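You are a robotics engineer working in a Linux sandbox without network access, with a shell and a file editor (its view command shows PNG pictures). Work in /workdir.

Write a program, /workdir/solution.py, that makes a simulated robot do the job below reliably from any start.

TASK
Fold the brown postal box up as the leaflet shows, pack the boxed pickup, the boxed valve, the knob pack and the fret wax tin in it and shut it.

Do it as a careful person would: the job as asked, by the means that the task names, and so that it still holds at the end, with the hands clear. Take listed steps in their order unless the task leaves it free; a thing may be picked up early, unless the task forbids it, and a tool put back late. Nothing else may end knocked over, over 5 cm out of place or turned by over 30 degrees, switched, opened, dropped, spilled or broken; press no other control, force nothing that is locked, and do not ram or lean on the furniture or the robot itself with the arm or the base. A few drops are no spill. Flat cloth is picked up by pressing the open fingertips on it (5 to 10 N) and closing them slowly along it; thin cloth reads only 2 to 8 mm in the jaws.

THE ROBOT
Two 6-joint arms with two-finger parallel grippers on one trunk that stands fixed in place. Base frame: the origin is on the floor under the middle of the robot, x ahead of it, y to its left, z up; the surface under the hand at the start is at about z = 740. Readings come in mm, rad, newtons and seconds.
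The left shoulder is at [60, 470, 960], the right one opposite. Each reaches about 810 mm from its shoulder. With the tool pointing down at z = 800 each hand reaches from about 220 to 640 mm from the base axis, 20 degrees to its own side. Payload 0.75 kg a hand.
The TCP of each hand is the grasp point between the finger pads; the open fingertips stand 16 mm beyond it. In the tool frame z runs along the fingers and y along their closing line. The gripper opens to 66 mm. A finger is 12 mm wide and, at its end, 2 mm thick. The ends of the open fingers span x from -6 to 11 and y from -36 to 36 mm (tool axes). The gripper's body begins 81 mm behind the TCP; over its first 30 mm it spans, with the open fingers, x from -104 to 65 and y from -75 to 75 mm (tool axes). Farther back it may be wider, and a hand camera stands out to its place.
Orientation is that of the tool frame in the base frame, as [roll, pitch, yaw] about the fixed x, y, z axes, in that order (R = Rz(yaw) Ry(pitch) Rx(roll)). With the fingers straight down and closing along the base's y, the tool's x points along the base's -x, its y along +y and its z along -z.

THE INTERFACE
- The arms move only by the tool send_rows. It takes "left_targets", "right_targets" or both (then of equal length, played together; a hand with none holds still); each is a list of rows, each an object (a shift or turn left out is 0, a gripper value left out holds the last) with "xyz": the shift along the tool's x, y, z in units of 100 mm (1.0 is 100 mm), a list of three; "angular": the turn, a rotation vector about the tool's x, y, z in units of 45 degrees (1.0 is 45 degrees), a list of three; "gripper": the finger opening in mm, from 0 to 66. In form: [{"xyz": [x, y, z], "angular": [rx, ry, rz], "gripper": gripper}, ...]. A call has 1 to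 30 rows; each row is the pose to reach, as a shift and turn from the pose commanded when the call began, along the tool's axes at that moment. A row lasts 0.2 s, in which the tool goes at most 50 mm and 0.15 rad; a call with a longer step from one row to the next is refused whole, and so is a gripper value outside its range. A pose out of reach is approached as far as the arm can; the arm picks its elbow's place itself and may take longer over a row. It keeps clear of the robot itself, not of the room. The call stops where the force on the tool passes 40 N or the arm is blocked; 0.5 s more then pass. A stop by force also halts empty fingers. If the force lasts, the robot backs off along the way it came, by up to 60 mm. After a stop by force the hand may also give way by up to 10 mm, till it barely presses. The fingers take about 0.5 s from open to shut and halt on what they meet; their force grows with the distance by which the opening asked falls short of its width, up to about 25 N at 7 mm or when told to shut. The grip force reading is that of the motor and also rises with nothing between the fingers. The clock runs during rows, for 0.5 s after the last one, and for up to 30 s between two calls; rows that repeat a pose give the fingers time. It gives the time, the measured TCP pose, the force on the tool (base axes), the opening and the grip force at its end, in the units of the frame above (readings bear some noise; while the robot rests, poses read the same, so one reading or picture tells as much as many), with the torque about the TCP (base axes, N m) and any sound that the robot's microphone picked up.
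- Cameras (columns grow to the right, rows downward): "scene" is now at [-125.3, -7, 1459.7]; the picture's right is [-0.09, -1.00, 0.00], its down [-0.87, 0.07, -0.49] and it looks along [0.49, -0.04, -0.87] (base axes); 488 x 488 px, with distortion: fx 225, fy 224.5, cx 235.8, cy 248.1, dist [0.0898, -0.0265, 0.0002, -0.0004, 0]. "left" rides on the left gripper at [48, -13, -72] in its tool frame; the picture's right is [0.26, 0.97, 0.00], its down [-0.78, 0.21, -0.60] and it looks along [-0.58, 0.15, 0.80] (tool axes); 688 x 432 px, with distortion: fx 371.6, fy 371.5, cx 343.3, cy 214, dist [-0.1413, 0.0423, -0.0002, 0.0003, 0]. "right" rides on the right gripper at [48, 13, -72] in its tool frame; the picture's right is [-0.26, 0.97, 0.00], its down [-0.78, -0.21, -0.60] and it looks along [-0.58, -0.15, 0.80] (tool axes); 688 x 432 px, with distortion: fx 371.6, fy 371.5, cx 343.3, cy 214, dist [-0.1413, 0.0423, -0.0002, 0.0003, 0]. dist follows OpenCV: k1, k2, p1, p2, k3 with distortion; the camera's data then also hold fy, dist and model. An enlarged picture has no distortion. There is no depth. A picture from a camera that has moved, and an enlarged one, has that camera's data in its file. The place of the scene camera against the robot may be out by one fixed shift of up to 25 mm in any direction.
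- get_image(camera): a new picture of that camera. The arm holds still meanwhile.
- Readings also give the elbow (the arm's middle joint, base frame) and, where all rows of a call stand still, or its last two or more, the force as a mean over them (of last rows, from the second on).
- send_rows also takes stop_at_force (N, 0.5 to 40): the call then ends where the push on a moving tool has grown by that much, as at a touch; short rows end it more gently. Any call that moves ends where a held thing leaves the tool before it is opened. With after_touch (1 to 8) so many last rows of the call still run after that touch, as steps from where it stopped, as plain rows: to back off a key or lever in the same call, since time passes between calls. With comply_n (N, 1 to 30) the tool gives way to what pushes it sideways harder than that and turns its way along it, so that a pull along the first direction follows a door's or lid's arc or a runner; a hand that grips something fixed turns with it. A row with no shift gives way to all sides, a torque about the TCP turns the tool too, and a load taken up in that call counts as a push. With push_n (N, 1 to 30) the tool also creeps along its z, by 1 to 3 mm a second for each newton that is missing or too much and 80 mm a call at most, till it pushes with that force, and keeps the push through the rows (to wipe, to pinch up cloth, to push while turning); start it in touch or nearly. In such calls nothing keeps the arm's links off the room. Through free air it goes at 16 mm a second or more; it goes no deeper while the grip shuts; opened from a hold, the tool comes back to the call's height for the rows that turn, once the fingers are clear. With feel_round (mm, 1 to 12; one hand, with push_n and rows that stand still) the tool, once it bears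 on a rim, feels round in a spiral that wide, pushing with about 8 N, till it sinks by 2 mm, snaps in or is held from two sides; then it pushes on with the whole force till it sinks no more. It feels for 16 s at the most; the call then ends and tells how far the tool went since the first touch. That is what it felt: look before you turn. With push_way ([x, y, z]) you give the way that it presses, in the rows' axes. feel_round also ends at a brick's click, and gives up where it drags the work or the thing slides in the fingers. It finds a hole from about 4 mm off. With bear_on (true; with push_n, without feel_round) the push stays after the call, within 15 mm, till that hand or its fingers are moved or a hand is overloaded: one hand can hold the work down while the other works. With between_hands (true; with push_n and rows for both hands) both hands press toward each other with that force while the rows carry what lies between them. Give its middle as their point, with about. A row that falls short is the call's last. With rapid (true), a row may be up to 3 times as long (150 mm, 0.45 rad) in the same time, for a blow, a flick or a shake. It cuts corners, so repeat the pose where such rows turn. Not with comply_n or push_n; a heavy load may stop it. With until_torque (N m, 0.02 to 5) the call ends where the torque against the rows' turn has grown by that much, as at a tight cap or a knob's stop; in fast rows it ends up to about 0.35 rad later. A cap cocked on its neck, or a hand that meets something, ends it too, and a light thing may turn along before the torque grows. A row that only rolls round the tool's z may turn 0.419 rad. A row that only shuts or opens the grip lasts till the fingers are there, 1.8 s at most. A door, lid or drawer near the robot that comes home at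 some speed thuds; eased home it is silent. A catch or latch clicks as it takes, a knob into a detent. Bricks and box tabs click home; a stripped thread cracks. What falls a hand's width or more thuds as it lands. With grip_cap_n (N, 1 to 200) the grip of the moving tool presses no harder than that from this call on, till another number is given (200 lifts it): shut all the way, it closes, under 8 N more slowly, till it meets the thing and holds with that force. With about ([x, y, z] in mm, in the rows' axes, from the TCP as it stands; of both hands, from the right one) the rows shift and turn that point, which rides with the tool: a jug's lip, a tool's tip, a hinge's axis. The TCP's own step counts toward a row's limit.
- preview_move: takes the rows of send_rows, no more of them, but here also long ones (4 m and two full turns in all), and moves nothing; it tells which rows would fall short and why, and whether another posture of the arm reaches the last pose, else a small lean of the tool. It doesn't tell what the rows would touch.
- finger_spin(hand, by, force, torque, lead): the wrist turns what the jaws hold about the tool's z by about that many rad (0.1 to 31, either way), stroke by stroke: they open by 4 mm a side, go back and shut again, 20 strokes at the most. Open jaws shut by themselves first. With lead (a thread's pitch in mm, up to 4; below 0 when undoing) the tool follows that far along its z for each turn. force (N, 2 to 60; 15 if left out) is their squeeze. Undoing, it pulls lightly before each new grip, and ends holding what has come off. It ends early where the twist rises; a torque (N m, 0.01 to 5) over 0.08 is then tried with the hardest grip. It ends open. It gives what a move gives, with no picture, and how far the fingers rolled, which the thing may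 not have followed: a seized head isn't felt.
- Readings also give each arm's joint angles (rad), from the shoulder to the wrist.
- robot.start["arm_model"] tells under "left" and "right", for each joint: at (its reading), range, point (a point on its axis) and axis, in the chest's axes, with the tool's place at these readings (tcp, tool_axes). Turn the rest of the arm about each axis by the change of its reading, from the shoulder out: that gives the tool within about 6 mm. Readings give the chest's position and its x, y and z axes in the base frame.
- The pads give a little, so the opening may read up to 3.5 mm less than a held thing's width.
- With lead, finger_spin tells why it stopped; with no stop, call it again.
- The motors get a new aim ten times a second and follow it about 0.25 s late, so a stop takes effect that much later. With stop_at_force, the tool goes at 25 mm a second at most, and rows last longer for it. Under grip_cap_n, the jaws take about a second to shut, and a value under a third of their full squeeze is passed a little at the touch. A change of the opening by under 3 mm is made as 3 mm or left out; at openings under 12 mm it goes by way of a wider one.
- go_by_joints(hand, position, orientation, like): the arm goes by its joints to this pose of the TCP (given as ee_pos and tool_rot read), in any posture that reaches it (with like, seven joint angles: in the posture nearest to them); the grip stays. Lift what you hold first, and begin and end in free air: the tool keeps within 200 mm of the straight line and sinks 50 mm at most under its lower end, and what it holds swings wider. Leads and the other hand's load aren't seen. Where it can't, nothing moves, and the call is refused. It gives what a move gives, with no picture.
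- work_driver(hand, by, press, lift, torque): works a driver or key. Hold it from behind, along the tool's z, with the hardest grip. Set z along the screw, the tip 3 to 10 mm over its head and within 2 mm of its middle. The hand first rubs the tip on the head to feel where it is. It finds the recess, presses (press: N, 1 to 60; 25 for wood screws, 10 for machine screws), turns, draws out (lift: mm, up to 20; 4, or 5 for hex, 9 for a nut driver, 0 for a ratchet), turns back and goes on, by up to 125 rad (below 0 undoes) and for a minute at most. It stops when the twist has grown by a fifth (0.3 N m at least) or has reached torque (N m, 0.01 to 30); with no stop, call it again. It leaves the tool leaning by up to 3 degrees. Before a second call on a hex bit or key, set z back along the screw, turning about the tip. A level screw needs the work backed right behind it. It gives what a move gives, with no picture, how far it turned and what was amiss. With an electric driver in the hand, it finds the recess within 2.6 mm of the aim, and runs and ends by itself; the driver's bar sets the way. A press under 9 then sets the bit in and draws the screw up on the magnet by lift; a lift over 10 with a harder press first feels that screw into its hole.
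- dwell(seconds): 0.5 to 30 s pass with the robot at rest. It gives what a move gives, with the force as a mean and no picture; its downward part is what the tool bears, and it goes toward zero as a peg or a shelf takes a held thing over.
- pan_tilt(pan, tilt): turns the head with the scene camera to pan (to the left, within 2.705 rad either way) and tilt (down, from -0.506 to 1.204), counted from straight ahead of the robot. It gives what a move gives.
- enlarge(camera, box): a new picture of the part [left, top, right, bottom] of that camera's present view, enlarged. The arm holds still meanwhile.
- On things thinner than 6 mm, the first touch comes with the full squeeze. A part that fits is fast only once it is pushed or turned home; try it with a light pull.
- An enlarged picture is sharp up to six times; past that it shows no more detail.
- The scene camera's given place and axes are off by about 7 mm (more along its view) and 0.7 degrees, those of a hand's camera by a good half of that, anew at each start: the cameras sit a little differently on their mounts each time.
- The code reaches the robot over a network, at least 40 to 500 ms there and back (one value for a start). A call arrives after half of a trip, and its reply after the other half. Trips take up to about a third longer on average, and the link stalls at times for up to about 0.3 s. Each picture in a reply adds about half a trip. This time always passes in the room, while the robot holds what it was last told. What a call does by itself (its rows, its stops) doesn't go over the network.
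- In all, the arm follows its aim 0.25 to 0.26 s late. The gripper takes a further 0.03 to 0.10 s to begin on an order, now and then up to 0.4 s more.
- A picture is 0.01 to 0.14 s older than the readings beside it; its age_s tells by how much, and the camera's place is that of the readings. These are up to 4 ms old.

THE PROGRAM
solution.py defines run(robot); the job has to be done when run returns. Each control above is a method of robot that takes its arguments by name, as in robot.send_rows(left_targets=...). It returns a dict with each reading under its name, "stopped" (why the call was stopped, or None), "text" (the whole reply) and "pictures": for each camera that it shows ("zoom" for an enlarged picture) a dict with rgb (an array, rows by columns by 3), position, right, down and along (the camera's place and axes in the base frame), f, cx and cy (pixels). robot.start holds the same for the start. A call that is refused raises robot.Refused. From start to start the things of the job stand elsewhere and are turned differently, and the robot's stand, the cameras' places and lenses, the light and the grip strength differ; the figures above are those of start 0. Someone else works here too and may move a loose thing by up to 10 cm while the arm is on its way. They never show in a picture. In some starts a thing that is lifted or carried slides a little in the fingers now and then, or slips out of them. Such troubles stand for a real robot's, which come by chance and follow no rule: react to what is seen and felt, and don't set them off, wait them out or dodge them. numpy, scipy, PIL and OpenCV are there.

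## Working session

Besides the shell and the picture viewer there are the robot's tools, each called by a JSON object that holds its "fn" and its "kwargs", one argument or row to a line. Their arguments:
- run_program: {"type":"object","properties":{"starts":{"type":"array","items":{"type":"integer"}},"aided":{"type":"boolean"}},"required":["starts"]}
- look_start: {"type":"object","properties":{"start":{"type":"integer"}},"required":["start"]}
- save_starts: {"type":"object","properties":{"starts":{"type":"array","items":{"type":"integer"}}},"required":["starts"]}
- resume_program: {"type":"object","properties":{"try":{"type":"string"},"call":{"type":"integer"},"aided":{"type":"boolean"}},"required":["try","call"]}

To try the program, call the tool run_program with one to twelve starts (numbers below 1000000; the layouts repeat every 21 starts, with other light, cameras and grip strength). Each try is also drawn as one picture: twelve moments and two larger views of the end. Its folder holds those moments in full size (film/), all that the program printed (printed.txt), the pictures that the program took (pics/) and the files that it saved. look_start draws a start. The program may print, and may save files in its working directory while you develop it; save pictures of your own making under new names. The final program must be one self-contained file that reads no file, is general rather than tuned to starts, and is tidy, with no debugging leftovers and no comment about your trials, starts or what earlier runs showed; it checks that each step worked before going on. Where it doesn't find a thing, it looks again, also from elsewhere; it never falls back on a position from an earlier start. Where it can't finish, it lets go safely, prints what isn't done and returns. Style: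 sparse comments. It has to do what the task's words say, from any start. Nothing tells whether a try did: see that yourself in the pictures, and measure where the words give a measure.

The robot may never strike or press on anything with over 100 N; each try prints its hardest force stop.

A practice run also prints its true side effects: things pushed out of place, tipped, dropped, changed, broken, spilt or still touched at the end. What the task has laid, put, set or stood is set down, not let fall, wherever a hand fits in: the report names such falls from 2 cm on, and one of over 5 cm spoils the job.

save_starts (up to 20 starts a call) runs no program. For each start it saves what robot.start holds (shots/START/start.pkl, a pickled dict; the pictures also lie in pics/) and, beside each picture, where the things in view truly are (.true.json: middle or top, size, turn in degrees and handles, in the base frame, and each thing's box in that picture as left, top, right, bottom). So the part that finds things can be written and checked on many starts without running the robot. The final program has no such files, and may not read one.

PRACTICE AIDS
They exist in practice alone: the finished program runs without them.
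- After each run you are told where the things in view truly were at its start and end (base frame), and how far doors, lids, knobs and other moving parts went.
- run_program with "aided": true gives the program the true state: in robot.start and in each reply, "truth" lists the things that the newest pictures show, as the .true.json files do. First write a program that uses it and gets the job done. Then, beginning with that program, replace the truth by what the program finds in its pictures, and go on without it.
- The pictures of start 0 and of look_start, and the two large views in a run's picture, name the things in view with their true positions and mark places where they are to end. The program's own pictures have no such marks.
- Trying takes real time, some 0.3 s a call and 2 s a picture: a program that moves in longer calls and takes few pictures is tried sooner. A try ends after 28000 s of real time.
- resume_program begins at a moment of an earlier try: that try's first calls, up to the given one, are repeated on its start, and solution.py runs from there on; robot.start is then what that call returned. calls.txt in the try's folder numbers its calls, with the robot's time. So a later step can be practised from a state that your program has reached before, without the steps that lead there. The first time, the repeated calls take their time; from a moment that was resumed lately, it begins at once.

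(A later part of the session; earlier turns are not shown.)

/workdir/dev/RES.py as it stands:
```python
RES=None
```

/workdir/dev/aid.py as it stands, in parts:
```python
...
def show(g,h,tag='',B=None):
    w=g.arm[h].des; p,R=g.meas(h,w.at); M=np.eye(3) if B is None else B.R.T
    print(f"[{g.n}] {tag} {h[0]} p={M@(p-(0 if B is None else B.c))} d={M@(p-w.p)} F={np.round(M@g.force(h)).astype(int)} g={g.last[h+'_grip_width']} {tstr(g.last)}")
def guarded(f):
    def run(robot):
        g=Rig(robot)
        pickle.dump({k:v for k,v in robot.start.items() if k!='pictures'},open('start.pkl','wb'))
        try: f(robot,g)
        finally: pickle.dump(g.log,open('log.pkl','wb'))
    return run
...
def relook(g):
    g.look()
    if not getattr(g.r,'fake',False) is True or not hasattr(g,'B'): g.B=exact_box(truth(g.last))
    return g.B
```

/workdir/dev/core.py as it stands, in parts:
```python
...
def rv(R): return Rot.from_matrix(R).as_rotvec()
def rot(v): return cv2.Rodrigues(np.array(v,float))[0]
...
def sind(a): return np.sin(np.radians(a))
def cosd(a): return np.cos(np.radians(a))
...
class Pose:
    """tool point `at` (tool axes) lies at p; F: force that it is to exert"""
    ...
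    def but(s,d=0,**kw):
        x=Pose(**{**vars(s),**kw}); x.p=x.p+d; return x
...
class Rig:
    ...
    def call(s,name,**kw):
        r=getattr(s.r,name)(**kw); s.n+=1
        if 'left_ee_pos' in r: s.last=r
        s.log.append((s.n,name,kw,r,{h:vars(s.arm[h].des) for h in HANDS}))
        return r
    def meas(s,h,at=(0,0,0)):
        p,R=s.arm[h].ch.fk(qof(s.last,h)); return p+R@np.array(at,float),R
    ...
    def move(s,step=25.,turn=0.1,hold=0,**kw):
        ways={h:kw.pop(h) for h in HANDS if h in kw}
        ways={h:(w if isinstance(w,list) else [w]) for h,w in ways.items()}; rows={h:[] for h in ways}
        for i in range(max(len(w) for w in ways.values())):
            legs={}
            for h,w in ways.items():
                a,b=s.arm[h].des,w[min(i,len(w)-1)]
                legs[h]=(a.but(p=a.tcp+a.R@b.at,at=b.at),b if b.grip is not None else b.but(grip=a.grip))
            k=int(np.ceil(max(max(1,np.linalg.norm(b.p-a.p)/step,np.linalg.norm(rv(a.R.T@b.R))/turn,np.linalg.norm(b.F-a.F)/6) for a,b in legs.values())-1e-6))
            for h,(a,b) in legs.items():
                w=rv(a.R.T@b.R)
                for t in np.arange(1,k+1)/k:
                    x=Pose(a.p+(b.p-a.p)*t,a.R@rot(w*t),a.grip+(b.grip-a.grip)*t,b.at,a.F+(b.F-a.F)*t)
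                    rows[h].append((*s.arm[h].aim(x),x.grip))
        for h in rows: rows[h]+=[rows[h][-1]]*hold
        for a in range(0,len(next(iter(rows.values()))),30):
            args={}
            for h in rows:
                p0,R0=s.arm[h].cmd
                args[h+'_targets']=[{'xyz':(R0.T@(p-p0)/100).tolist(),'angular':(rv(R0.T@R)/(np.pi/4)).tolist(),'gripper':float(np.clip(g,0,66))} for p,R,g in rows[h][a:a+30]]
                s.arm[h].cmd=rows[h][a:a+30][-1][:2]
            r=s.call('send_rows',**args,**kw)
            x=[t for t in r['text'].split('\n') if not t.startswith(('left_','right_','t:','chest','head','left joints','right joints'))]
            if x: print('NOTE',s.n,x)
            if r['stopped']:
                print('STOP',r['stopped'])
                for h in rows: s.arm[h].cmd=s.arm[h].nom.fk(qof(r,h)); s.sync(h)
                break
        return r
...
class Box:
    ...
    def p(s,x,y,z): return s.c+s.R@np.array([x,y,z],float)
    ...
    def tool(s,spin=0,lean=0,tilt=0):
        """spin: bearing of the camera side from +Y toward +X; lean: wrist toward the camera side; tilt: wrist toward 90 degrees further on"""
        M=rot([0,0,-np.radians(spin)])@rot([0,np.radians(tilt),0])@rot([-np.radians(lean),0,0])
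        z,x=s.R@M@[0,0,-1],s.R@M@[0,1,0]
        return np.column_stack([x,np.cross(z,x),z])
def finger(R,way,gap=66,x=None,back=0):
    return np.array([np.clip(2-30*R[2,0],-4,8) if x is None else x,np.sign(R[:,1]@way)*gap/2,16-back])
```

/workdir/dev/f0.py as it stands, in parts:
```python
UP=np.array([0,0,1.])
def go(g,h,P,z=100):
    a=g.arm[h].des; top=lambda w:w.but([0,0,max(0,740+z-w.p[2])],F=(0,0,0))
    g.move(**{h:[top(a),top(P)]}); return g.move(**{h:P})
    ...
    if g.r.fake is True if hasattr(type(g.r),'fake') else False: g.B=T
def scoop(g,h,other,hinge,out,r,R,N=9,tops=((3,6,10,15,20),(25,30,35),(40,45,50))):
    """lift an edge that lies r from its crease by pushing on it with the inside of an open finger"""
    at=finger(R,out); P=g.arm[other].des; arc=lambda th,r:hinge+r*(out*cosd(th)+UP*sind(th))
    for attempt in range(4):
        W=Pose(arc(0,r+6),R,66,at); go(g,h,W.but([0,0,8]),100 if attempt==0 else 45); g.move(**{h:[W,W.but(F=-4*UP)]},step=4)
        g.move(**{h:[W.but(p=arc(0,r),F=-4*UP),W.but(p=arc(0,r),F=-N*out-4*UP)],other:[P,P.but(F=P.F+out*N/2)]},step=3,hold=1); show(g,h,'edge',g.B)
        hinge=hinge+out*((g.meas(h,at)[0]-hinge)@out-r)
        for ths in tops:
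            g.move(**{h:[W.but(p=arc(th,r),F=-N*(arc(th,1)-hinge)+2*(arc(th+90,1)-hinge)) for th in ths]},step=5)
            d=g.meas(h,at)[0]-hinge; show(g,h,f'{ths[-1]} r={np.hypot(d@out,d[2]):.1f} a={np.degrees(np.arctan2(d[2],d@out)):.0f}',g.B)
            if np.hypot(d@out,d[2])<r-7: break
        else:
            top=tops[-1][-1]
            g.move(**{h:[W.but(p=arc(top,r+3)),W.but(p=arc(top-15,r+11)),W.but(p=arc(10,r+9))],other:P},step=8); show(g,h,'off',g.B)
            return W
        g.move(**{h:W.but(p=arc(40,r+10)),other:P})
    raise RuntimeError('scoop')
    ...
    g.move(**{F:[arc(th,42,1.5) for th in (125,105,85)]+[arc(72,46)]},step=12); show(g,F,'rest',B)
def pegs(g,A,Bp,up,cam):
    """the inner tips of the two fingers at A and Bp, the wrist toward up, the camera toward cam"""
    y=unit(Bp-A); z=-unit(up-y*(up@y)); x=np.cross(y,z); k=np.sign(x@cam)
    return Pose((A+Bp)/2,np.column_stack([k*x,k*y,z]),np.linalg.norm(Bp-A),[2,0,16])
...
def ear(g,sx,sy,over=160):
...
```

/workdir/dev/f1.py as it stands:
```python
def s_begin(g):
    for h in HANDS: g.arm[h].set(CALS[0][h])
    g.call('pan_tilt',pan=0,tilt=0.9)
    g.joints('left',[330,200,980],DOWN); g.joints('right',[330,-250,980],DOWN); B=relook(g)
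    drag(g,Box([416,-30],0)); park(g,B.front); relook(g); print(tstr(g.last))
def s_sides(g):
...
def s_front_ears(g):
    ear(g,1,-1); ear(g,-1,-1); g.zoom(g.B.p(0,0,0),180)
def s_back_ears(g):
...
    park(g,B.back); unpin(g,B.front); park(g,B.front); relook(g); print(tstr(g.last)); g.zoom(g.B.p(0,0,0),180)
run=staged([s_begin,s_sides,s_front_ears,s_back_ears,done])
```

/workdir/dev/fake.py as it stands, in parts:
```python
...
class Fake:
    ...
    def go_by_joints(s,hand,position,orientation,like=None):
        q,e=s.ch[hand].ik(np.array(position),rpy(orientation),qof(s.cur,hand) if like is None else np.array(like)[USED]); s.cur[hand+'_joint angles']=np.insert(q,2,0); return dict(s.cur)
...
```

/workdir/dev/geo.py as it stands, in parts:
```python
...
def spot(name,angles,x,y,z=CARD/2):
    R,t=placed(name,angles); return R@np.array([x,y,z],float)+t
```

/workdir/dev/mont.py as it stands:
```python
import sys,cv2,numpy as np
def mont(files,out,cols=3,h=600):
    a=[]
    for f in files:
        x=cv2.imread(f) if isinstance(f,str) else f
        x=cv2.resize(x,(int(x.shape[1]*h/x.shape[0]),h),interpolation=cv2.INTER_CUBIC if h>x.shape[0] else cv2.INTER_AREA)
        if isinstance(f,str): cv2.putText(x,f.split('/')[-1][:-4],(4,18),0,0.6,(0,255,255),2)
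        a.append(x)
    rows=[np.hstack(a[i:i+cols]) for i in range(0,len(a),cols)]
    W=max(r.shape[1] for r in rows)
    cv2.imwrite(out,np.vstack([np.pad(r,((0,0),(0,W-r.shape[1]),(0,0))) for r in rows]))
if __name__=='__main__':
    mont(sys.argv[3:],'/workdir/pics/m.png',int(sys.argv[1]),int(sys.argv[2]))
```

{"fn": "run_program", "kwargs": {
  "starts": [0],
  "aided": true
}}

```text
start 0: the program crashed; ended at 144 s after 73 calls; force stops 1, the hardest at 40 N; side effects: spares box is still touched; picture: runs/017_start0/film.png
truly, at the start (base frame, mm): brown postal box middle [436.0, -85.0, 741.0], turned 2.0 degrees; boxed pickup middle [492.0, -532.0, 752.0], turned 61.0 degrees; brown postal box inside top [436.0, -83.0, 743.0], turned 2.0 degrees; boxed valve middle [292.0, -380.0, 753.0], turned 47.0 degrees; knob pack middle [282.0, 264.0, 751.0], turned 91.0 degrees; fret wax tin middle [428.0, 317.0, 750.0], turned -113.0 degrees; brown postal box left lid wing middle [316.0, 125.0, 741.0], turned to 0.0 degrees (shut 90.0, open 0.0); brown postal box left back ear middle [309.0, 18.0, 741.0], turned to 0.0 degrees (shut 90.0, open 0.0); brown postal box lid middle [428.0, 126.0, 741.0], turned to 0.0 degrees (shut 90.0, open 0.0); brown postal box back wall middle [432.0, 23.0, 741.0], turned to -0.0 degrees (shut 90.0, open 0.0); brown postal box inner wall middle [443.0, -252.0, 741.0], turned to -0.0 degrees (shut 90.0, open 0.0); brown postal box wall top middle [442.0, -223.0, 741.0], turned to -0.0 degrees (shut 90.0, open 0.0); brown postal box lid flap middle [424.0, 225.0, 741.0], turned to 0.0 degrees (shut 90.0, open 0.0); brown postal box left side middle [313.0, -90.0, 741.0], turned to 0.0 degrees (shut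 90.0, open 0.0); brown postal box front wall middle [440.0, -193.0, 741.0], turned to -0.0 degrees (shut 90.0, open 0.0); brown postal box right lid wing middle [540.0, 134.0, 741.0], turned to 0.0 degrees (shut 90.0, open 0.0)
truly, at the end (base frame, mm): brown postal box middle [419.0, -33.0, 741.0], turned -3.0 degrees; boxed pickup middle [492.0, -532.0, 752.0], turned 61.0 degrees; brown postal box inside top [419.0, -32.0, 743.0], turned -3.0 degrees; boxed valve middle [292.0, -380.0, 753.0], turned 47.0 degrees; knob pack middle [281.0, 268.0, 751.0], turned 94.0 degrees; fret wax tin middle [428.0, 323.0, 750.0], turned -110.0 degrees; brown postal box back wall middle [424.0, 75.0, 741.0], turned to 0.1 degrees (shut 90.0, open 0.0); brown postal box right side middle [540.0, -39.0, 752.0], turned to 24.0 degrees (shut 90.0, open 0.0); brown postal box right front ear middle [534.0, -146.0, 752.0], turned to -0.0 degrees (shut 90.0, open 0.0); brown postal box right back ear middle [544.0, 69.0, 752.0], turned to 0.3 degrees (shut 90.0, open 0.0); brown postal box left back ear middle [303.0, 80.0, 753.0], turned to 0.0 degrees (shut 90.0, open 0.0); brown postal box left side middle [298.0, -28.0, 753.0], turned to 24.8 degrees (shut 90.0, open 0.0); brown postal box front wall middle [414.0, -141.0, 742.0], turned to 0.0 degrees (shut 90.0, open 0.0); brown postal box lid middle [429.0, 178.0, 742.0], turned to -0.1 degrees (shut 90.0, open 0.0); brown postal box wall top middle [412.0, -171.0, 742.0], turned to -0.0 degrees (shut 90.0, open 0.0); brown postal box inner wall middle [411.0, -201.0, 742.0], turned to -0.0 degrees (shut 90.0, open 0.0)
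truly, parts that move: brown postal box left lid wing turns from 90 (shut) to 0 (open) degrees: 0 at the start, 0 to 0.1 on the way, 0.1 at the end; brown postal box left back ear turns from 90 (shut) to 0 (open) degrees: 0 at the start, 0 to 0.1 on the way, 0 at the end; brown postal box lid turns from 90 (shut) to 0 (open) degrees: 0 at the start, -0.2 to 0 on the way, -0.1 at the end; brown postal box back wall turns from 90 (shut) to 0 (open) degrees: -0 at the start, -0 to 0.2 on the way, 0.1 at the end; brown postal box inner wall turns from 90 (shut) to 0 (open) degrees: -0 at the start, -0 to -0 on the way, -0 at the end; brown postal box wall top turns from 90 (shut) to 0 (open) degrees: -0 at the start, -0 to -0 on the way, -0 at the end; brown postal box lid flap turns from 90 (shut) to 0 (open) degrees: 0 at the start, 0 to 0.1 on the way, 0.1 at the end; brown postal box left side turns from 90 (shut) to 0 (open) degrees: 0 at the start, 0 to 54.2 on the way, 24.8 at the end
st at 40 N']
[57] edge r p=[137.1 -34.5   1.8] d=[-9.   5.5  1.8] F=[13  3 -4] g=65.9 box=425,-33,741,1,0 Ls=25 Rs=7
NOTE 58 ['stops so far: 1, the hardest at 40 N']
[58] 20 r=46.1 a=24 r p=[126.3 -38.2  18.5] d=[-7.6  1.8  0.4] F=[19  3 -6] g=65.9 box=421,-33,741,-1,0 Ls=25 Rs=26
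NOTE 59 ['stops so far: 1, the hardest at 40 N']
[59] 35 r=45.6 a=38 r p=[120.2 -38.   27.9] d=[-7.4  2.  -2.5] F=[18  3 -4] g=65.9 box=421,-33,741,-1,0 Ls=25 Rs=38
NOTE 60 ['stops so far: 1, the hardest at 40 N']
NOTE 61 ['stops so far: 1, the hardest at 40 N']
NOTE 62 ['stops so far: 1, the hardest at 40 N']
NOTE 63 ['stops so far: 1, the hardest at 40 N']
NOTE 64 ['stops so far: 1, the hardest at 40 N']
[64] edge r p=[130.1 -35.1   1.6] d=[-7.   4.9  1.6] F=[10  0 -2] g=65.9 box=421,-33,741,-1,0 Ls=25 Rs=14
NOTE 65 ['stops so far: 1, the hardest at 40 N']
[65] 20 r=46.9 a=27 r p=[118.8 -35.2  21.4] d=[-8.1  4.8  3.2] F=[12  2 -5] g=65.9 box=420,-33,741,-2,0 Ls=25 Rs=38
NOTE 66 ['stops so far: 1, the hardest at 40 N']
[66] 35 r=44.2 a=41 r p=[110.3 -34.7  29.3] d=[-10.3   5.3  -1.1] F=[16  5 -5] g=65.9 box=420,-33,741,-2,0 Ls=25 Rs=51
NOTE 67 ['stops so far: 1, the hardest at 40 N']
NOTE 68 ['stops so far: 1, the hardest at 40 N']
NOTE 69 ['stops so far: 1, the hardest at 40 N']
NOTE 70 ['stops so far: 1, the hardest at 40 N']
NOTE 71 ['stops so far: 1, the hardest at 40 N']
[71] edge r p=[121.7 -34.    1.9] d=[-8.4  6.   1.9] F=[14  3 -4] g=65.9 box=420,-33,741,-2,0 Ls=25 Rs=26
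NOTE 72 ['stops so far: 1, the hardest at 40 N']
[72] 20 r=43.7 a=26 r p=[108.  -33.1  19.2] d=[-10.6   6.9   1.1] F=[15  3 -5] g=65.9 box=420,-33,741,-2,0 Ls=25 Rs=51
NOTE 73 ['stops so far: 1, the hardest at 40 N']
Traceback (most recent call last):
  File "solution.py", line 208, in run
    try: f(robot,g)
         ~^^^^^^^^^
  File "solution.py", line 226, in run
    f(g)
    ~^^^
  File "solution.py", line 314, in s_sides
    B=relook(g); pin(g,B.back,0,50); side(g,-1); park(g,B.front); side(g,1)
                                                                  ~~~~^^^^^
  File "solution.py", line 282, in side
    W=scoop(g,F,L,B.p(s*96.6,-25 if s<0 else -40,0),B.d(s,0,0),53,R,9 if s<0 else 7)
  File "solution.py", line 278, in scoop
    raise RuntimeError('scoop')
RuntimeError: scoop
```

```bash
cd /workdir; grep -v "stops so far" runs/017_start0/printed.txt | cut -c1-150 | head -32; sed -i "s/if not t.startswith(('left_',/if not t.startswith(('stops so','left_',/" dev/core.py
```

```text
== stage 0 s_begin call 0
box=422,-39,741,1,0 
== stage 1 s_sides call 12
[21] edge r p=[-147.8  -25.5    0.9] d=[ 1.8 -0.5  0.9] F=[-14  -7  10] g=65.9 box=422,-39,741,1,0 
[22] 20 r=53.0 a=12 r p=[-146.6  -25.6   11.3] d=[-2.  -0.6 -6.9] F=[-12   0  -8] g=65.9 box=423,-39,741,1,0 Ls=11
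[23] 35 r=52.1 a=27 r p=[-141.1  -26.5   23.9] d=[-2.9 -1.5 -6.5] F=[-13  -2  -4] g=65.9 box=424,-39,741,1,0 Ls=25
[24] 50 r=44.4 a=57 r p=[-118.9  -30.8   37.2] d=[10.  -5.8 -3.4] F=[ 0  0 -4] g=65.9 box=424,-38,741,2,0 Ls=12
STOP stopped in row 5 (right hand): the force on the tool passed its limit at 40 N (the readings are from after the stop); the commanded pose is now t
[29] edge r p=[-145.6  -25.7    0.8] d=[0. 0. 0.] F=[2 0 3] g=65.1 box=424,-38,741,2,0 Ls=12
[30] 20 r=45.8 a=32 r p=[-131.6  -22.8   24.2] d=[10.9  2.2  6.1] F=[-3  0 -7] g=65.9 box=431,-36,742,2,0 Ls=31
[35] edge r p=[-135.6  -23.1    7.4] d=[10.   1.9  7.4] F=[-8 -6  2] g=65.9 box=433,-35,741,3,0 Ls=13
[36] 20 r=49.5 a=30 r p=[-125.3  -21.8   24.9] d=[7.  3.2 6.8] F=[-5  1 -6] g=65.9 box=435,-34,741,3,0 Ls=35
[37] 35 r=48.8 a=43 r p=[-118.2  -24.8   33.4] d=[7.8 0.2 3. ] F=[-3  0 -8] g=65.9 box=436,-34,741,4,0 Ls=45
[38] 50 r=52.9 a=56 r p=[-112.4  -24.9   43.7] d=[4.2 0.1 3.1] F=[-4  0 -4] g=65.9 box=436,-34,741,4,0 Ls=54
[39] off r p=[-143.7  -20.2   18.9] d=[-0.1  4.8  8.1] F=[1 1 2] g=65.9 box=436,-34,741,4,0 Ls=24
[41] over r p=[-63.2 -38.7  36.3] d=[0.7 6.3 8.4] F=[-4 -3  3] g=65.9 box=436,-34,741,4,0 Ls=25
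[43] rest r p=[-110.5  -41.4   52.9] d=[0.4 3.6 7.7] F=[ 6  6 -4] g=65.9 box=436,-35,741,4,0 Ls=25
[50] edge r p=[146.1 -40.1   2.4] d=[-3.5 -0.1  2.4] F=[11 -1 -3] g=65.9 box=433,-35,741,3,0 Ls=25
[51] 20 r=46.4 a=17 r p=[137.6 -43.3  13.3] d=[-5.3 -3.3 -4.8] F=[19  2 -7] g=65.9 box=427,-34,742,2,0 Ls=25 Rs=14
[52] 35 r=45.6 a=33 r p=[131.4 -44.   24.8] d=[-5.1 -4.  -5.6] F=[20  2 -6] g=65.9 box=425,-33,741,1,0 Ls=25 Rs=26
[57] edge r p=[137.1 -34.5   1.8] d=[-9.   5.5  1.8] F=[13  3 -4] g=65.9 box=425,-33,741,1,0 Ls=25 Rs=7
[58] 20 r=46.1 a=24 r p=[126.3 -38.2  18.5] d=[-7.6  1.8  0.4] F=[19  3 -6] g=65.9 box=421,-33,741,-1,0 Ls=25 Rs=26
[59] 35 r=45.6 a=38 r p=[120.2 -38.   27.9] d=[-7.4  2.  -2.5] F=[18  3 -4] g=65.9 box=421,-33,741,-1,0 Ls=25 Rs=38
[64] edge r p=[130.1 -35.1   1.6] d=[-7.   4.9  1.6] F=[10  0 -2] g=65.9 box=421,-33,741,-1,0 Ls=25 Rs=14
[65] 20 r=46.9 a=27 r p=[118.8 -35.2  21.4] d=[-8.1  4.8  3.2] F=[12  2 -5] g=65.9 box=420,-33,741,-2,0 Ls=25 Rs=38
[66] 35 r=44.2 a=41 r p=[110.3 -34.7  29.3] d=[-10.3   5.3  -1.1] F=[16  5 -5] g=65.9 box=420,-33,741,-2,0 Ls=25 Rs=51
[71] edge r p=[121.7 -34.    1.9] d=[-8.4  6.   1.9] F=[14  3 -4] g=65.9 box=420,-33,741,-2,0 Ls=25 Rs=26
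[72] 20 r=43.7 a=26 r p=[108.  -33.1  19.2] d=[-10.6   6.9   1.1] F=[15  3 -5] g=65.9 box=420,-33,741,-2,0 Ls=25 Rs=51
Traceback (most recent call last):
```

```bash
cd /workdir; python3 - <<'E'
import pickle,numpy as np
L=pickle.load(open('runs/017_start0/log.pkl','rb'))
for n,name,kw,r,des in L[23:30]:
    print(n,name,len(kw.get('right_targets',[])),r['right_ee_pos'],r['right_ft_force'],r['right_joint angles'],r['left_ft_force'],r['left_ee_pos'],r['stopped'])
print(L[28][3]['text'][:300]); print([ (np.round(np.array(x['xyz'])*100,1),np.round(np.array(x['angular'])*45,1)) for x in L[28][2]['right_targets']])
E
```

```text
24 send_rows 3 [327.6, -60.8, 802.0] [-0.4, 0.1, -4.1] [0.984, 0.522, 0.0, 1.775, 0.033, 0.522, -0.618] [6.8, 0.3, 21.5] [418.7, 16.9, 753.5] None
25 send_rows 2 [303.5, -55.7, 803.6] [2.9, 7.0, -4.4] [1.035, 0.499, 0.0, 1.808, 0.023, 0.515, -0.569] [-1.9, 0.6, 19.7] [418.7, 17.0, 753.5] None
26 send_rows 2 [293.4, -55.5, 808.3] [5.1, 7.2, -3.4] [1.056, 0.475, 0.0, 1.833, 0.01, 0.513, -0.538] [-3.0, 2.8, 20.8] [418.8, 17.0, 753.5] None
27 send_rows 2 [291.4, -55.7, 771.6] [-0.4, -0.2, 1.8] [1.058, 0.559, 0.0, 1.843, 0.026, 0.422, -0.559] [-3.9, 2.7, 21.3] [418.8, 16.9, 753.5] None
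28 send_rows 3 [290.7, -56.2, 764.7] [-3.1, -7.7, 13.9] [1.058, 0.574, 0.0, 1.843, 0.026, 0.41, -0.56] [-3.4, 2.2, 21.5] [418.9, 17.0, 753.4] None
29 send_rows 5 [301.2, -55.2, 765.1] [2.0, 0.1, 2.7] [1.042, 0.585, 0.0, 1.822, 0.017, 0.414, -0.562] [-3.1, 3.3, 4.9] [418.7, 16.9, 753.6] stopped in row 5 (right hand): the force on the tool passed its limit at 40 N (the readings are from after the stop); the commanded pose is now the measured one
30 send_rows 6 [314.8, -53.5, 788.9] [-2.8, -0.1, -7.3] [1.016, 0.541, 0.0, 1.803, 0.035, 0.45, -0.6] [1.1, 0.2, 2.4] [422.0, 18.5, 754.4] None
t: 49.0
left_ee_pos: [418.7, 16.9, 753.6]
left_tool_rot: [-2.454, -0.033, -3.102]
left_ft_force: [-3.1, 3.3, 4.9]
left_torque: [-0.02, -0.12, 0.11]
left_grip_width: 0.0
left_grasp_force: 18.5
left_joint angles: [0.738, 0.853, 0.0, 1.468, 1.042, 0.576, -0.045]
left_elbow: [256.0, 292.0, 1111.9]
right
[(array([-1.9, -7.7, -1. ]), array([ 0.2, -0.1,  0.3])), (array([ -1.8, -10.8,  -0.6]), array([ 0.2, -0.1,  0.3])), (array([ -1.7, -18.9,  -1.9]), array([ 1. , -0.6,  0.5])), (array([ -1.6, -27.1,  -3.3]), array([ 1.8, -1.1,  0.7])), (array([ -1.6, -27.1,  -3.3]), array([ 1.8, -1.1,  0.7]))]
```

```bash
cd /workdir/dev; python3 - <<'E'
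s=open('f0.py').read()
a=s.index('def scoop'); b=s.index('def pegs')
s=s[:a]+'''def scoop(g,h,other,hinge,out,r,R,N=7,tops=((3,6,10,15,20),(25,30,35,40,44)),gap=60):
    """lift an edge that lies r from its crease by pushing on it with the inside of an open finger"""
    at=finger(R,out,gap); P=g.arm[other].des; arc=lambda th,r:hinge+r*(out*cosd(th)+UP*sind(th)); axis=np.cross(out,UP)
    W=Pose(arc(0,r+6),R,gap,at); go(g,h,W.but([0,0,8])); g.move(**{h:[W,W.but(F=-4*UP)]},step=4)
    g.move(**{h:[W.but(p=arc(0,r),F=-4*UP),W.but(p=arc(0,r),F=-N*out-4*UP)],other:[P,P.but(F=P.F+out*N*.7)]},step=3,hold=1); show(g,h,'edge',g.B)
    hinge=hinge+out*((g.meas(h,at)[0]-hinge)@out-r)
    for ths in tops:
        g.move(**{h:[W.but(p=arc(th,r),R=rot(axis*np.radians(max(0,th-7)))@R,F=-N*(arc(th,1)-hinge)+2*(arc(th+90,1)-hinge)) for th in ths]},step=5)
        d=g.meas(h,at)[0]-hinge; show(g,h,f'{ths[-1]} r={np.hypot(d@out,d[2]):.1f} a={np.degrees(np.arctan2(d[2],d@out)):.0f}',g.B)
    top=tops[-1][-1]; T=g.arm[h].des.but(F=[0,0,0])
    g.move(**{h:[T.but(p=arc(top,r+3)),T.but(p=arc(top-5,r+9)),W.but(p=arc(top-18,r+12)),W.but(p=arc(8,r+9))],other:P},step=8); show(g,h,'off',g.B)
    return W
def side(g,s):
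    B=relook(g); F,L=B.front,B.back; y=-45
    R=B.tool(180,14 if s<0 else 40,-s*(8 if s<0 else 5))
    W=scoop(g,F,L,B.p(s*96.6,-25 if s<0 else -40,0),B.d(s,0,0),53,R)
    B=relook(g); arc=lambda th,r,e=0,dz=0:W.but(p=B.p(s*(96.6+r*cosd(th)+e*sind(th)),y,1.5+r*sind(th)-e*cosd(th)+dz))
    g.move(**{F:[arc(8,62)]+[arc(th,53,0,-11) for th in (15,25,35,45,55,65)]+[arc(th,42,1.5) for th in (80,95,110,125,135,143)]},step=7,hold=1); show(g,F,'over',B)
    g.call('dwell',seconds=18); g.ang['side',s]=83
    g.move(**{F:[arc(th,42,1.5) for th in (125,105,85)]+[arc(72,46)]},step=12); show(g,F,'rest',B)
'''+s[b:]
open('f0.py','w').write(s)
E
./b.sh core.py geo.py aid.py cals.py RES.py f0.py f1.py; python3 fake.py 0 2>&1 | head -20
```

```text
== stage 0 s_begin call 0
box=436,-85,741,2,0 
== stage 1 s_sides call 12
  #19 scoop r.rail-PLATE:19
  #20 scoop r.rail-PLATE:18
  #21 scoop r.rail-PLATE:24
  #22 scoop r.rail-PLATE:24
  #23 scoop HANDS l.rail-r.d405:1
  #24 scoop HANDS l.rail-r.d405:1 r.rail-PLATE:17
  #26 side r.rail-PLATE:17
  #28 side r.fing-side-1:-1
  #37 scoop r.ROLL 2.95 r.JUMP 0.33
  #38 scoop r.ROLL 2.95 r.JUMP 0.40
  #42 side r.fing-side1:-1
== stage 2 s_front_ears call 42
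  #45 ear r.ROLL 2.82
  #46 ear r.fing-side1:-1 r.fing-ear1-1:-1 r.ROLL 2.82
  #48 ear r.fing-side1:-1 r.fing-ear1-1:-1
  #49 ear r.fing-side1:-1
  #53 ear r.fing-side-1:-1 r.fing-ear-1-1:-1
```

```bash
cd /workdir/dev; python3 - <<'E'
s=open('f0.py').read()
s=s.replace("def scoop(g,h,other,hinge,out,r,R,N=7","def scoop(g,h,other,hinge,out,r,tool,N=7").replace("at=finger(R,out,gap); P=","R=tool(0); at=finger(R,out,gap); P=").replace("; axis=np.cross(out,UP)","")
s=s.replace("R=rot(axis*np.radians(max(0,th-7)))@R","R=tool(max(0,th-7))")
s=s.replace("R=B.tool(180,14 if s<0 else 40,-s*(8 if s<0 else 5))","R=lambda a:B.tool(180,14+a/5,8-a) if s<0 else B.tool(180,40-a*.6,a-5)")
s=s.replace("B.p(s*96.6,-25 if s<0 else -40,0)","B.p(s*96.6,-42,0)")
open('f0.py','w').write(s)
E
./b.sh core.py geo.py aid.py cals.py RES.py f0.py f1.py; python3 fake.py 0 2>&1 | head -14
```

```text
== stage 0 s_begin call 0
box=436,-85,741,2,0 
== stage 1 s_sides call 12
  #19 scoop r.rail-PLATE:19
  #20 scoop r.rail-PLATE:18
  #21 scoop r.rail-PLATE:24
  #22 scoop r.rail-PLATE:24
  #24 scoop r.rail-PLATE:17
  #26 side r.rail-PLATE:17
  #28 side r.fing-side-1:-1
  #37 scoop HANDS l.rail-r.d405:14 r.JUMP 0.36
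  #38 scoop HANDS l.rail-r.d405:14 r.JUMP 0.36
  #42 side r.fing-side1:-1
== stage 2 s_front_ears call 42
```

```bash
cd /workdir/dev; sed -i 's/for th in ths\]},step=5)/for th in ths]},step=5,turn=.06)/; s/other:P},step=8); show(g,h,.off.,g.B)/other:P},step=8,turn=.06); show(g,h,"off",g.B)/' f0.py; sed -i 's/pin(g,B.back,0,50)/pin(g,B.back,0,58)/' f1.py; ./b.sh core.py geo.py aid.py cals.py RES.py f0.py f1.py; python3 fake.py 0 2>&1 | head -14
```

```text
== stage 0 s_begin call 0
box=436,-85,741,2,0 
== stage 1 s_sides call 12
  #19 scoop r.rail-PLATE:19
  #20 scoop r.rail-PLATE:18
  #21 scoop r.rail-PLATE:24
  #22 scoop r.rail-PLATE:24
  #24 scoop r.rail-PLATE:17
  #26 side r.rail-PLATE:17
  #28 side r.fing-side-1:-1
  #37 scoop HANDS l.rail-r.d405:22
  #38 scoop HANDS l.rail-r.d405:22
  #42 side r.fing-side1:-1
== stage 2 s_front_ears call 42
```

{"fn": "run_program", "kwargs": {
  "starts": [0],
  "aided": true
}}

```text
start 0: the program crashed; ended at 242 s after 74 calls; force stops 0; side effects: spares box is still touched; picture: runs/018_start0/film.png
truly, at the start (base frame, mm): brown postal box middle [436.0, -85.0, 741.0], turned 2.0 degrees; boxed pickup middle [492.0, -532.0, 752.0], turned 61.0 degrees; brown postal box inside top [436.0, -83.0, 743.0], turned 2.0 degrees; boxed valve middle [292.0, -380.0, 753.0], turned 47.0 degrees; knob pack middle [282.0, 264.0, 751.0], turned 91.0 degrees; fret wax tin middle [428.0, 317.0, 750.0], turned -113.0 degrees; brown postal box left lid wing middle [316.0, 125.0, 741.0], turned to 0.0 degrees (shut 90.0, open 0.0); brown postal box left back ear middle [309.0, 18.0, 741.0], turned to 0.0 degrees (shut 90.0, open 0.0); brown postal box lid middle [428.0, 126.0, 741.0], turned to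 0.0 degrees (shut 90.0, open 0.0); brown postal box back wall middle [432.0, 23.0, 741.0], turned to -0.0 degrees (shut 90.0, open 0.0); brown postal box inner wall middle [443.0, -252.0, 741.0], turned to -0.0 degrees (shut 90.0, open 0.0); brown postal box wall top middle [442.0, -223.0, 741.0], turned to -0.0 degrees (shut 90.0, open 0.0); brown postal box lid flap middle [424.0, 225.0, 741.0], turned to 0.0 degrees (shut 90.0, open 0.0); brown postal box left side middle [313.0, -90.0, 741.0], turned to 0.0 degrees (shut 90.0, open 0.0); brown postal box front wall middle [440.0, -193.0, 741.0], turned to -0.0 degrees (shut 90.0, open 0.0); brown postal box right lid wing middle [540.0, 134.0, 741.0], turned to 0.0 degrees (shut 90.0, open 0.0)
truly, at the end (base frame, mm): brown postal box middle [448.0, -54.0, 741.0], turned -2.0 degrees; boxed pickup middle [492.0, -532.0, 752.0], turned 61.0 degrees; brown postal box inside top [449.0, -53.0, 743.0], turned -2.0 degrees; boxed valve middle [292.0, -380.0, 753.0], turned 47.0 degrees; knob pack middle [282.0, 264.0, 751.0], turned 91.0 degrees; fret wax tin middle [427.0, 324.0, 750.0], turned -117.0 degrees; brown postal box front wall middle [445.0, -163.0, 742.0], turned to 0.2 degrees (shut 90.0, open 0.0); brown postal box left back ear middle [354.0, 56.0, 768.0], turned to 3.5 degrees (shut 90.0, open 0.0); brown postal box right front ear middle [522.0, -133.0, 775.0], turned to 94.5 degrees (shut 90.0, open 0.0); brown postal box wall top middle [444.0, -192.0, 742.0], turned to 0.2 degrees (shut 90.0, open 0.0); brown postal box left side middle [349.0, -51.0, 768.0], turned to 83.0 degrees (shut 90.0, open 0.0); brown postal box right side middle [552.0, -58.0, 767.0], turned to 74.0 degrees (shut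 90.0, open 0.0); brown postal box left front ear middle [346.0, -159.0, 768.0], turned to 1.9 degrees (shut 90.0, open 0.0); brown postal box inner wall middle [443.0, -222.0, 742.0], turned to 0.7 degrees (shut 90.0, open 0.0); brown postal box back wall middle [452.0, 54.0, 741.0], turned to 0.0 degrees (shut 90.0, open 0.0); brown postal box left lid wing middle [343.0, 164.0, 742.0], turned to 0.1 degrees (shut 90.0, open 0.0)
truly, parts that move: brown postal box left lid wing turns from 90 (shut) to 0 (open) degrees: 0 at the start, 0 to 0.1 on the way, 0.1 at the end; brown postal box left back ear turns from 90 (shut) to 0 (open) degrees: 0 at the start, -9.7 to 5.7 on the way, 3.5 at the end; brown postal box lid turns from 90 (shut) to 0 (open) degrees: 0 at the start, -0.3 to 0 on the way, -0 at the end; brown postal box back wall turns from 90 (shut) to 0 (open) degrees: -0 at the start, -0.7 to 0.3 on the way, 0 at the end; brown postal box inner wall turns from 90 (shut) to 0 (open) degrees: -0 at the start, -0 to 0.8 on the way, 0.7 at the end; brown postal box wall top turns from 90 (shut) to 0 (open) degrees: -0 at the start, -0 to 1.1 on the way, 0.2 at the end; brown postal box lid flap turns from 90 (shut) to 0 (open) degrees: 0 at the start, 0 to 0.1 on the way, 0.1 at the end; brown postal box left side turns from 90 (shut) to 0 (open) degrees: 0 at the start, 0 to 139.4 on the way, 83 at the end
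[38] off r p=[157.4 -43.    5.7] d=[ 0.1 -1.  -2.9] F=[-11  -5   4] g=60.1 box=422,-39,741,0,0 Ls=83 Rs=2
[40] over r p=[ 71.1 -46.5  35.2] d=[ 7.2 -1.5  7.2] F=[10  1  0] g=60.5 box=419,-41,741,-2,0 Ls=83 Rs=124
[42] rest r p=[109.4 -45.6  43.3] d=[-1.4 -0.6 -2. ] F=[-8 -5  2] g=60.1 box=418,-40,741,-2,0 Ls=83 Rs=74
== stage 2 s_front_ears call 42
[46] pinch r p=[ 92.3 -45.9  25.6] d=[ 0.9 -2.9 -2.3] F=[-10  -8   3] g=17.6 box=418,-40,741,-2,0 Ls=83 Rs=84 Rfe=158
[48] rest r p=[ 85.4 -74.   25.7] d=[ 0.3 -0.7 -3.1] F=[-7 -5  1] g=61.2 box=418,-40,741,-2,0 Ls=83 Rs=85 Rfe=95
[53] pinch r p=[-91.8 -44.   25.8] d=[-0.4 -1.  -2. ] F=[ 4  6 -1] g=17.9 box=433,-32,741,3,0 Ls=99 Rs=74 Lfe=2 Rfe=95 Lbe=-1 wt=1
[55] rest r p=[-87.9 -73.   29.2] d=[-2.1  1.5  0.6] F=[ 3  6 -4] g=62.4 box=433,-33,741,4,0 Ls=115 Rs=74 Lfe=2 Lbe=-1 iw=1
== stage 3 s_back_ears call 57
[70] pinch l p=[-85.8  55.9  20. ] d=[ 5.6 12.8 -7.9] F=[2 8 6] g=17.6 box=450,-62,742,4,0 Ls=110 Rs=74 Lfe=2 Rfe=94 Lbe=6 iw=1 bw=-1
[72] rest l p=[-87.7  72.9  28.4] d=[-1.9 -1.7 -0.1] F=[ 2 -9 -3] g=62.0 box=448,-54,741,-2,0 Ls=110 Rs=74 Lfe=2 Rfe=94 Lbe=4 iw=1
Traceback (most recent call last):
  File "solution.py", line 208, in run
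    try: f(robot,g)
         ~^^^^^^^^^
  File "solution.py", line 226, in run
    f(g)
    ~^^^
  File "solution.py", line 313, in s_back_ears
    B=relook(g); park(g,B.front); unpin(g,B.back); park(g,B.back); pin(g,B.front,0,-50,12); ear(g,-1,1); ear(g,1,1)
                                                                                                         ~~~^^^^^^^
  File "solution.py", line 300, in ear
    go(g,h,way[0],80); g.move(**{h:way},step=7,hold=1); show(g,h,'pinch',B)
    ~~^^^^^^^^^^^^^^^
  File "solution.py", line 238, in go
    g.move(**{h:[top(a),top(P)]}); return g.move(**{h:P})
    ~~~~~~^^^^^^^^^^^^^^^^^^^^^^^
  File "solution.py", line 110, in move
    rows[h].append((*s.arm[h].aim(x),x.grip))
                     ~~~~~~~~~~~~^^^
  File "solution.py", line 66, in aim
    if e>3: raise RuntimeError(f'IK MISS {s.name} {w.p} {e:.1f} {np.round(q,2).tolist()}')
            ^^^^^^^^^^^^^^^^^^^^^^^^^^^^^^^^^^^^^^^^^^^^^^^^^^^^^^^^^^^^^^^^^^^^^^^^^^^^^^
RuntimeError: IK MISS left [567.9  23.1 820.3] 25.7 [0.61, 1.22, 0.03, 0.37, 1.56, -2.49]
```

```bash
cd /workdir; cut -c1-150 runs/018_start0/printed.txt | head -14; sed -i 's/finally: pickle.dump(g.log/except RuntimeError as e: print("ERR",e)\n        finally: pickle.dump(g.log/' dev/aid.py; python3 dev/mont.py 2 500 runs/018_start0/pics/056_zoom.png runs/018_start0/film/07*.png; ls runs/018_start0/pics runs/018_start0/film
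```

```text
== stage 0 s_begin call 0
box=422,-39,741,1,0 
== stage 1 s_sides call 12
[21] edge r p=[-147.6  -42.8    0.9] d=[ 2.  -0.8  0.9] F=[-11  -7  10] g=61.2 box=422,-39,741,1,0 
[22] 20 r=52.6 a=15 r p=[-145.3  -42.4   13.8] d=[-0.9 -0.4 -4.3] F=[-16  -8   2] g=62.0 box=423,-38,741,1,0 Ls=14
[23] 44 r=52.9 a=40 r p=[-135.3  -42.1   33.9] d=[-2.5 -0.1 -3. ] F=[-19  -9   9] g=61.6 box=423,-38,741,1,0 Ls=39
[24] off r p=[-156.   -42.7    9.2] d=[ 0.  -0.7  0.5] F=[0 1 3] g=60.1 box=423,-38,741,1,0 Ls=14
[26] over r p=[-66.  -42.   30.1] d=[-2.1  3.   2.2] F=[-10  -6   7] g=60.5 box=424,-38,741,2,0 Ls=136 Lfe=-3 Lbe=-3
[28] rest r p=[-110.6  -46.7   43.4] d=[ 0.2 -1.7 -1.8] F=[ 5  6 -4] g=60.1 box=424,-38,741,2,0 Ls=83
[35] edge r p=[148.9 -42.8   2.1] d=[-0.7 -0.8  2.1] F=[18  5 -2] g=62.0 box=424,-38,741,2,0 Ls=83
[36] 20 r=50.0 a=15 r p=[144.3 -47.1  12.6] d=[-1.4 -5.1 -5.5] F=[21  3 -6] g=62.0 box=423,-39,741,1,0 Ls=83 Rs=12
[37] 44 r=47.5 a=49 r p=[127.1 -40.7  35.8] d=[-7.   1.3 -1. ] F=[6 3 2] g=59.3 box=422,-39,741,0,0 Ls=83 Rs=2
[38] off r p=[157.4 -43.    5.7] d=[ 0.1 -1.  -2.9] F=[-11  -5   4] g=60.1 box=422,-39,741,0,0 Ls=83 Rs=2
[40] over r p=[ 71.1 -46.5  35.2] d=[ 7.2 -1.5  7.2] F=[10  1  0] g=60.5 box=419,-41,741,-2,0 Ls=83 Rs=124
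runs/018_start0/film:
00_0s.png
01_19s.png
02_28s.png
03_40s.png
04_53s.png
05_80s.png
06_100s.png
07_125s.png
08_156s.png
09_190s.png
10_211s.png
11_242s.png

runs/018_start0/pics:
000_left.json
000_left.png
000_right.json
000_right.png
000_scene.json
000_scene.png
004_scene.json
004_scene.png
014_scene.json
014_scene.png
015_scene.json
015_scene.png
020_scene.json
020_scene.png
031_scene.json
031_scene.png
040_scene.json
040_scene.png
051_scene.json
051_scene.png
057_scene.json
057_scene.png
066_scene.json
066_scene.png
075_zoom.json
075_zoom.png
076_scene.json
076_scene.png
086_scene.json
086_scene.png
094_scene.json
094_scene.png[ WARN:0@0.008] global loadsave.cpp:275 findDecoder imread_('runs/018_start0/pics/056_zoom.png'): can't open/read file: check file path/integrity
Traceback (most recent call last):
  File "/workdir/dev/mont.py", line 13, in <module>
    mont(sys.argv[3:],'/workdir/pics/m.png',int(sys.argv[1]),int(sys.argv[2]))
    ~~~~^^^^^^^^^^^^^^^^^^^^^^^^^^^^^^^^^^^^^^^^^^^^^^^^^^^^^^^^^^^^^^^^^^^^^^
  File "/workdir/dev/mont.py", line 6, in mont
    x=cv2.resize(x,(int(x.shape[1]*h/x.shape[0]),h),interpolation=cv2.INTER_CUBIC if h>x.shape[0] else cv2.INTER_AREA)
                        ^^^^^^^
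AttributeError: 'NoneType' object has no attribute 'shape'
```

View /workdir/pics/m.png

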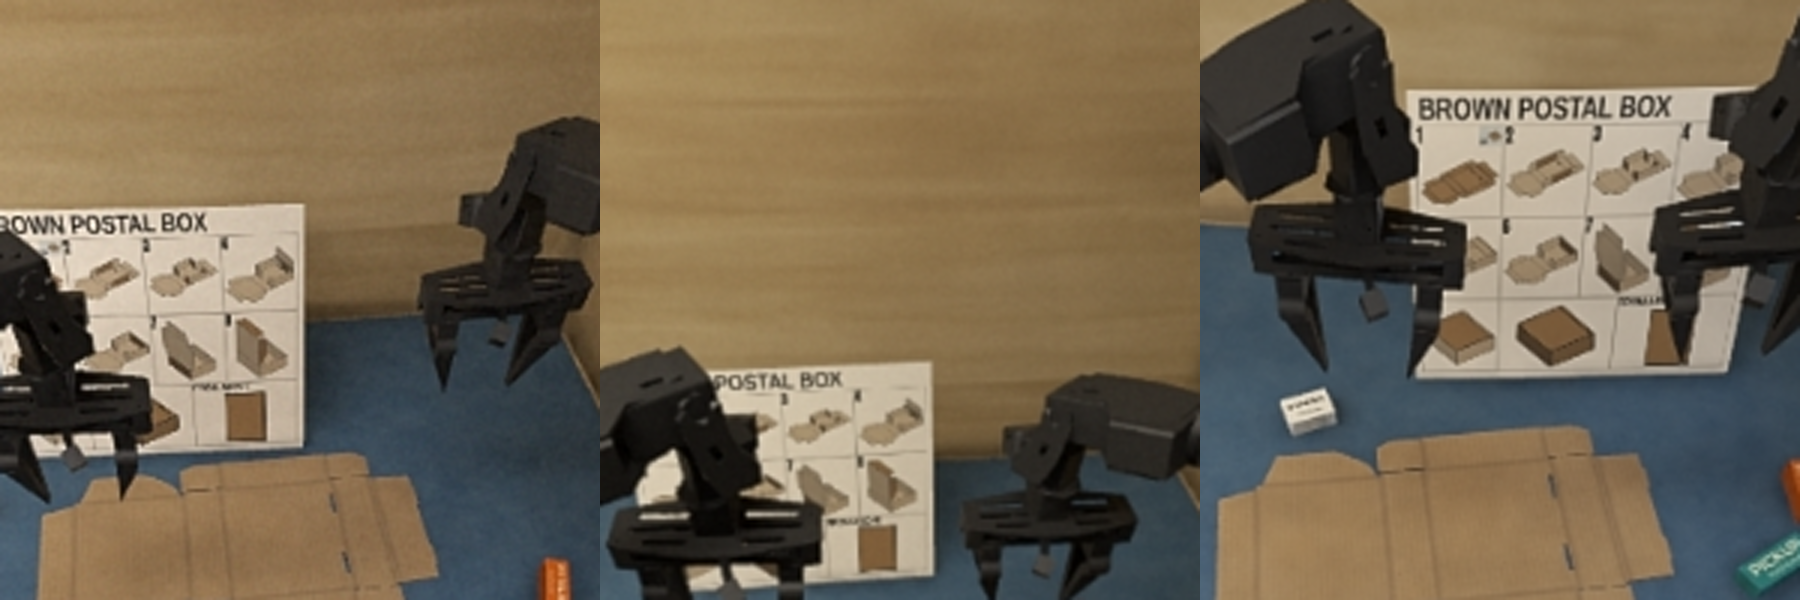

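```bash
cd /workdir/dev
python3 - <<'E'
s=open('f0.py').read()
a=s.index('def pegs')
s=s[:a]+'''def ear(g,sx,sy,over=148):
    B=relook(g); h=B.front if sy<0 else B.back; ang=dict(g.ang); ang['side',sx]=80; name=('ear',sx,sy); out=B.d(sx,0,0)
    R=B.tool(180 if sy<0 else 0,(25 if sx<0 else 38))
    def touch(a,r,z,gap,way,off=0):
        ang[name]=a; p=B.p(*spot(name,ang,sx*(96.6+z),sy*(78.2+r),-off))
        return Pose(p,R,gap,finger(R,way*out,gap))
    first=[touch(0,42,16,45,1,9)]+[touch(a,42,16,45,1) for a in (0,20,40,60,80,100)]
    go(g,h,first[0],70); g.move(**{h:first},step=7,hold=1); show(g,h,'first',B)
    g.move(**{h:[touch(a,42,16,45,1) for a in (80,60,40)]+[touch(30,44,16,45,1)]},step=12); show(g,h,'back',B); g.ang[name]=48
    second=[touch(25,42,18,60,-1)]+[touch(a,42,18,66,-1) for a in (40,60,80,100,120,135,over)]
    ang[name]=0; wall=B.p(*spot(('side',sx),ang,sx*(96.6+40),0,0)); gap=(wall-second[-1].p)@out
    second.append(touch(over,42,18,gap,-1))
    go(g,h,second[0],62); g.move(**{h:second},step=7,hold=1); show(g,h,'pinch',B)
    g.call('dwell',seconds=15); g.ang[name]=88
    g.move(**{h:second[-2:2:-1]+[touch(70,44,20,66,-1)]},step=10); show(g,h,'rest',B); g.move(**{h:g.arm[h].des.but([0,0,50])})
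'''
s=s.replace("""    W=Pose(arc(0,r+6),R,gap,at); go(g,h,W.but([0,0,8])); g.move(**{h:[W,W.but(F=-4*UP)]},step=4)
    g.move(**{h:[W.but(p=arc(0,r),F=-4*UP),W.but(p=arc(0,r),F=-N*out-4*UP)],other:[P,P.but(F=P.F+out*N*.7)]},step=3,hold=1); show(g,h,'edge',g.B)
""","""    W=Pose(arc(0,r+6),R,gap,at); E=W.but(p=arc(0,r)); go(g,h,W.but([0,0,8]))
    g.move(**{h:[W,W.but(F=-3*UP),E.but(F=-3*UP),E.but(F=-4*out-3*UP),E.but(F=-2*out-11*UP),E.but(F=-2*out-11*UP),E.but(F=-N*out-11*UP)],other:[P]*6+[P.but(F=P.F+out*N*.7)]},step=3,hold=1); show(g,h,'edge',g.B)
""")
s=s.replace("(80,95,110,125,135,143)","(80,95,110,125,137)").replace("g.ang['side',s]=83","g.ang['side',s]=79")
open('f0.py','w').write(s)
E
./b.sh core.py geo.py aid.py cals.py RES.py f0.py f1.py; python3 fake.py 0 2>&1 | tail -n +10
```

```text
  #35 scoop HANDS l.rail-r.d405:22
  #36 scoop HANDS l.rail-r.d405:22
  #40 side r.fing-side1:-1
== stage 2 s_front_ears call 40
  ROW TOO LONG 50.724857136336595 0.04450120490594121
  #43 ear r.fing-ear1-1:2
  #44 ear r.fing-ear1-1:-1
  #46 ear r.fing-ear1-1:3
  #47 ear r.fing-ear1-1:3
  #48 ear r.fing-ear1-1:-1 r.fing-side1:-1
  #50 ear r.fing-ear1-1:-1
  #54 ear r.fing-ear-1-1:2
  #55 ear r.fing-ear-1-1:-1
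  #57 ear r.fing-ear-1-1:2
  #58 ear r.fing-ear-1-1:-1
  #59 ear r.fing-ear-1-1:-1 r.fing-side-1:-1
  #61 ear r.fing-ear-1-1:-1
== stage 3 s_back_ears call 63
  #75 ear l.fing-ear-11:2
  #76 ear l.fing-ear-11:-1
  #78 ear l.fing-ear-11:2
  #79 ear l.fing-ear-11:-1
  #80 ear l.fing-ear-11:-1 l.fing-side-1:-1
  #82 ear l.fing-ear-11:-1
  #86 ear l.fing-ear11:2
  #87 ear l.fing-ear11:-1
  #89 ear l.fing-ear11:3
  #90 ear l.fing-ear11:3
  #91 ear l.fing-ear11:-1 l.fing-side1:-1
  #93 ear l.fing-ear11:-1
box=436,-85,741,2,0 
== stage 4 done call 101
```

```bash
cd /workdir/dev; python3 - <<'E'
s=open('core.py').read()
s=s.replace("""        for h in rows: rows[h]+=[rows[h][-1]]*hold
""","""        fine={h:[] for h in rows}
        for i in range(len(next(iter(rows.values())))):
            legs={h:(fine[h][-1] if i else s.arm[h].cmd,rows[h][i]) for h in rows}
            k=int(max(max(np.linalg.norm(b[0]-a[0])/48,np.linalg.norm(rv(a[1].T@b[1]))/.145) for a,b in legs.values()))+1
            for h,(a,b) in legs.items(): fine[h]+=[(a[0]+(b[0]-a[0])*t,a[1]@rot(rv(a[1].T@b[1])*t),b[2]) for t in np.arange(1,k+1)/k]
        rows=fine
        for h in rows: rows[h]+=[rows[h][-1]]*hold
""")
open('core.py','w').write(s)
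E
sed -i 's/second=\[touch(25,42,18,60,-1)\]+\[touch(a,42,18,66,-1) for a in (40,/second=[touch(12,46,18,60,-1)]+[touch(a,42,18,66,-1) for a in (40,/; s/\[touch(30,44,16,45,1)\]/[touch(22,46,16,56,1)]/' f0.py; ./b.sh core.py geo.py aid.py cals.py RES.py f0.py f1.py; python3 fake.py 0 2>&1 | tail -n +13 | cut -c1-80 | paste - - -
```

```text
== stage 2 s_front_ears call 40	  #43 ear r.fing-ear1-1:2	  #44 ear r.fing-ear1-1:-1
  #48 ear r.fing-ear1-1:-1 r.fing-side1:-1	  #50 ear r.fing-ear1-1:-1	  #54 ear r.fing-ear-1-1:2
  #55 ear r.fing-ear-1-1:-1	  #59 ear r.fing-ear-1-1:-1 r.fing-side-1:-1	  #61 ear r.fing-ear-1-1:-1
== stage 3 s_back_ears call 63	  #75 ear l.fing-ear-11:2	  #76 ear l.fing-ear-11:-1
  #80 ear l.fing-ear-11:-1 l.fing-side-1:-1	  #82 ear l.fing-ear-11:-1	  #86 ear l.fing-ear11:2
  #87 ear l.fing-ear11:-1	  #91 ear l.fing-ear11:-1 l.fing-side1:-1	  #93 ear l.fing-ear11:-1
box=436,-85,741,2,0 	== stage 4 done call 101	
```

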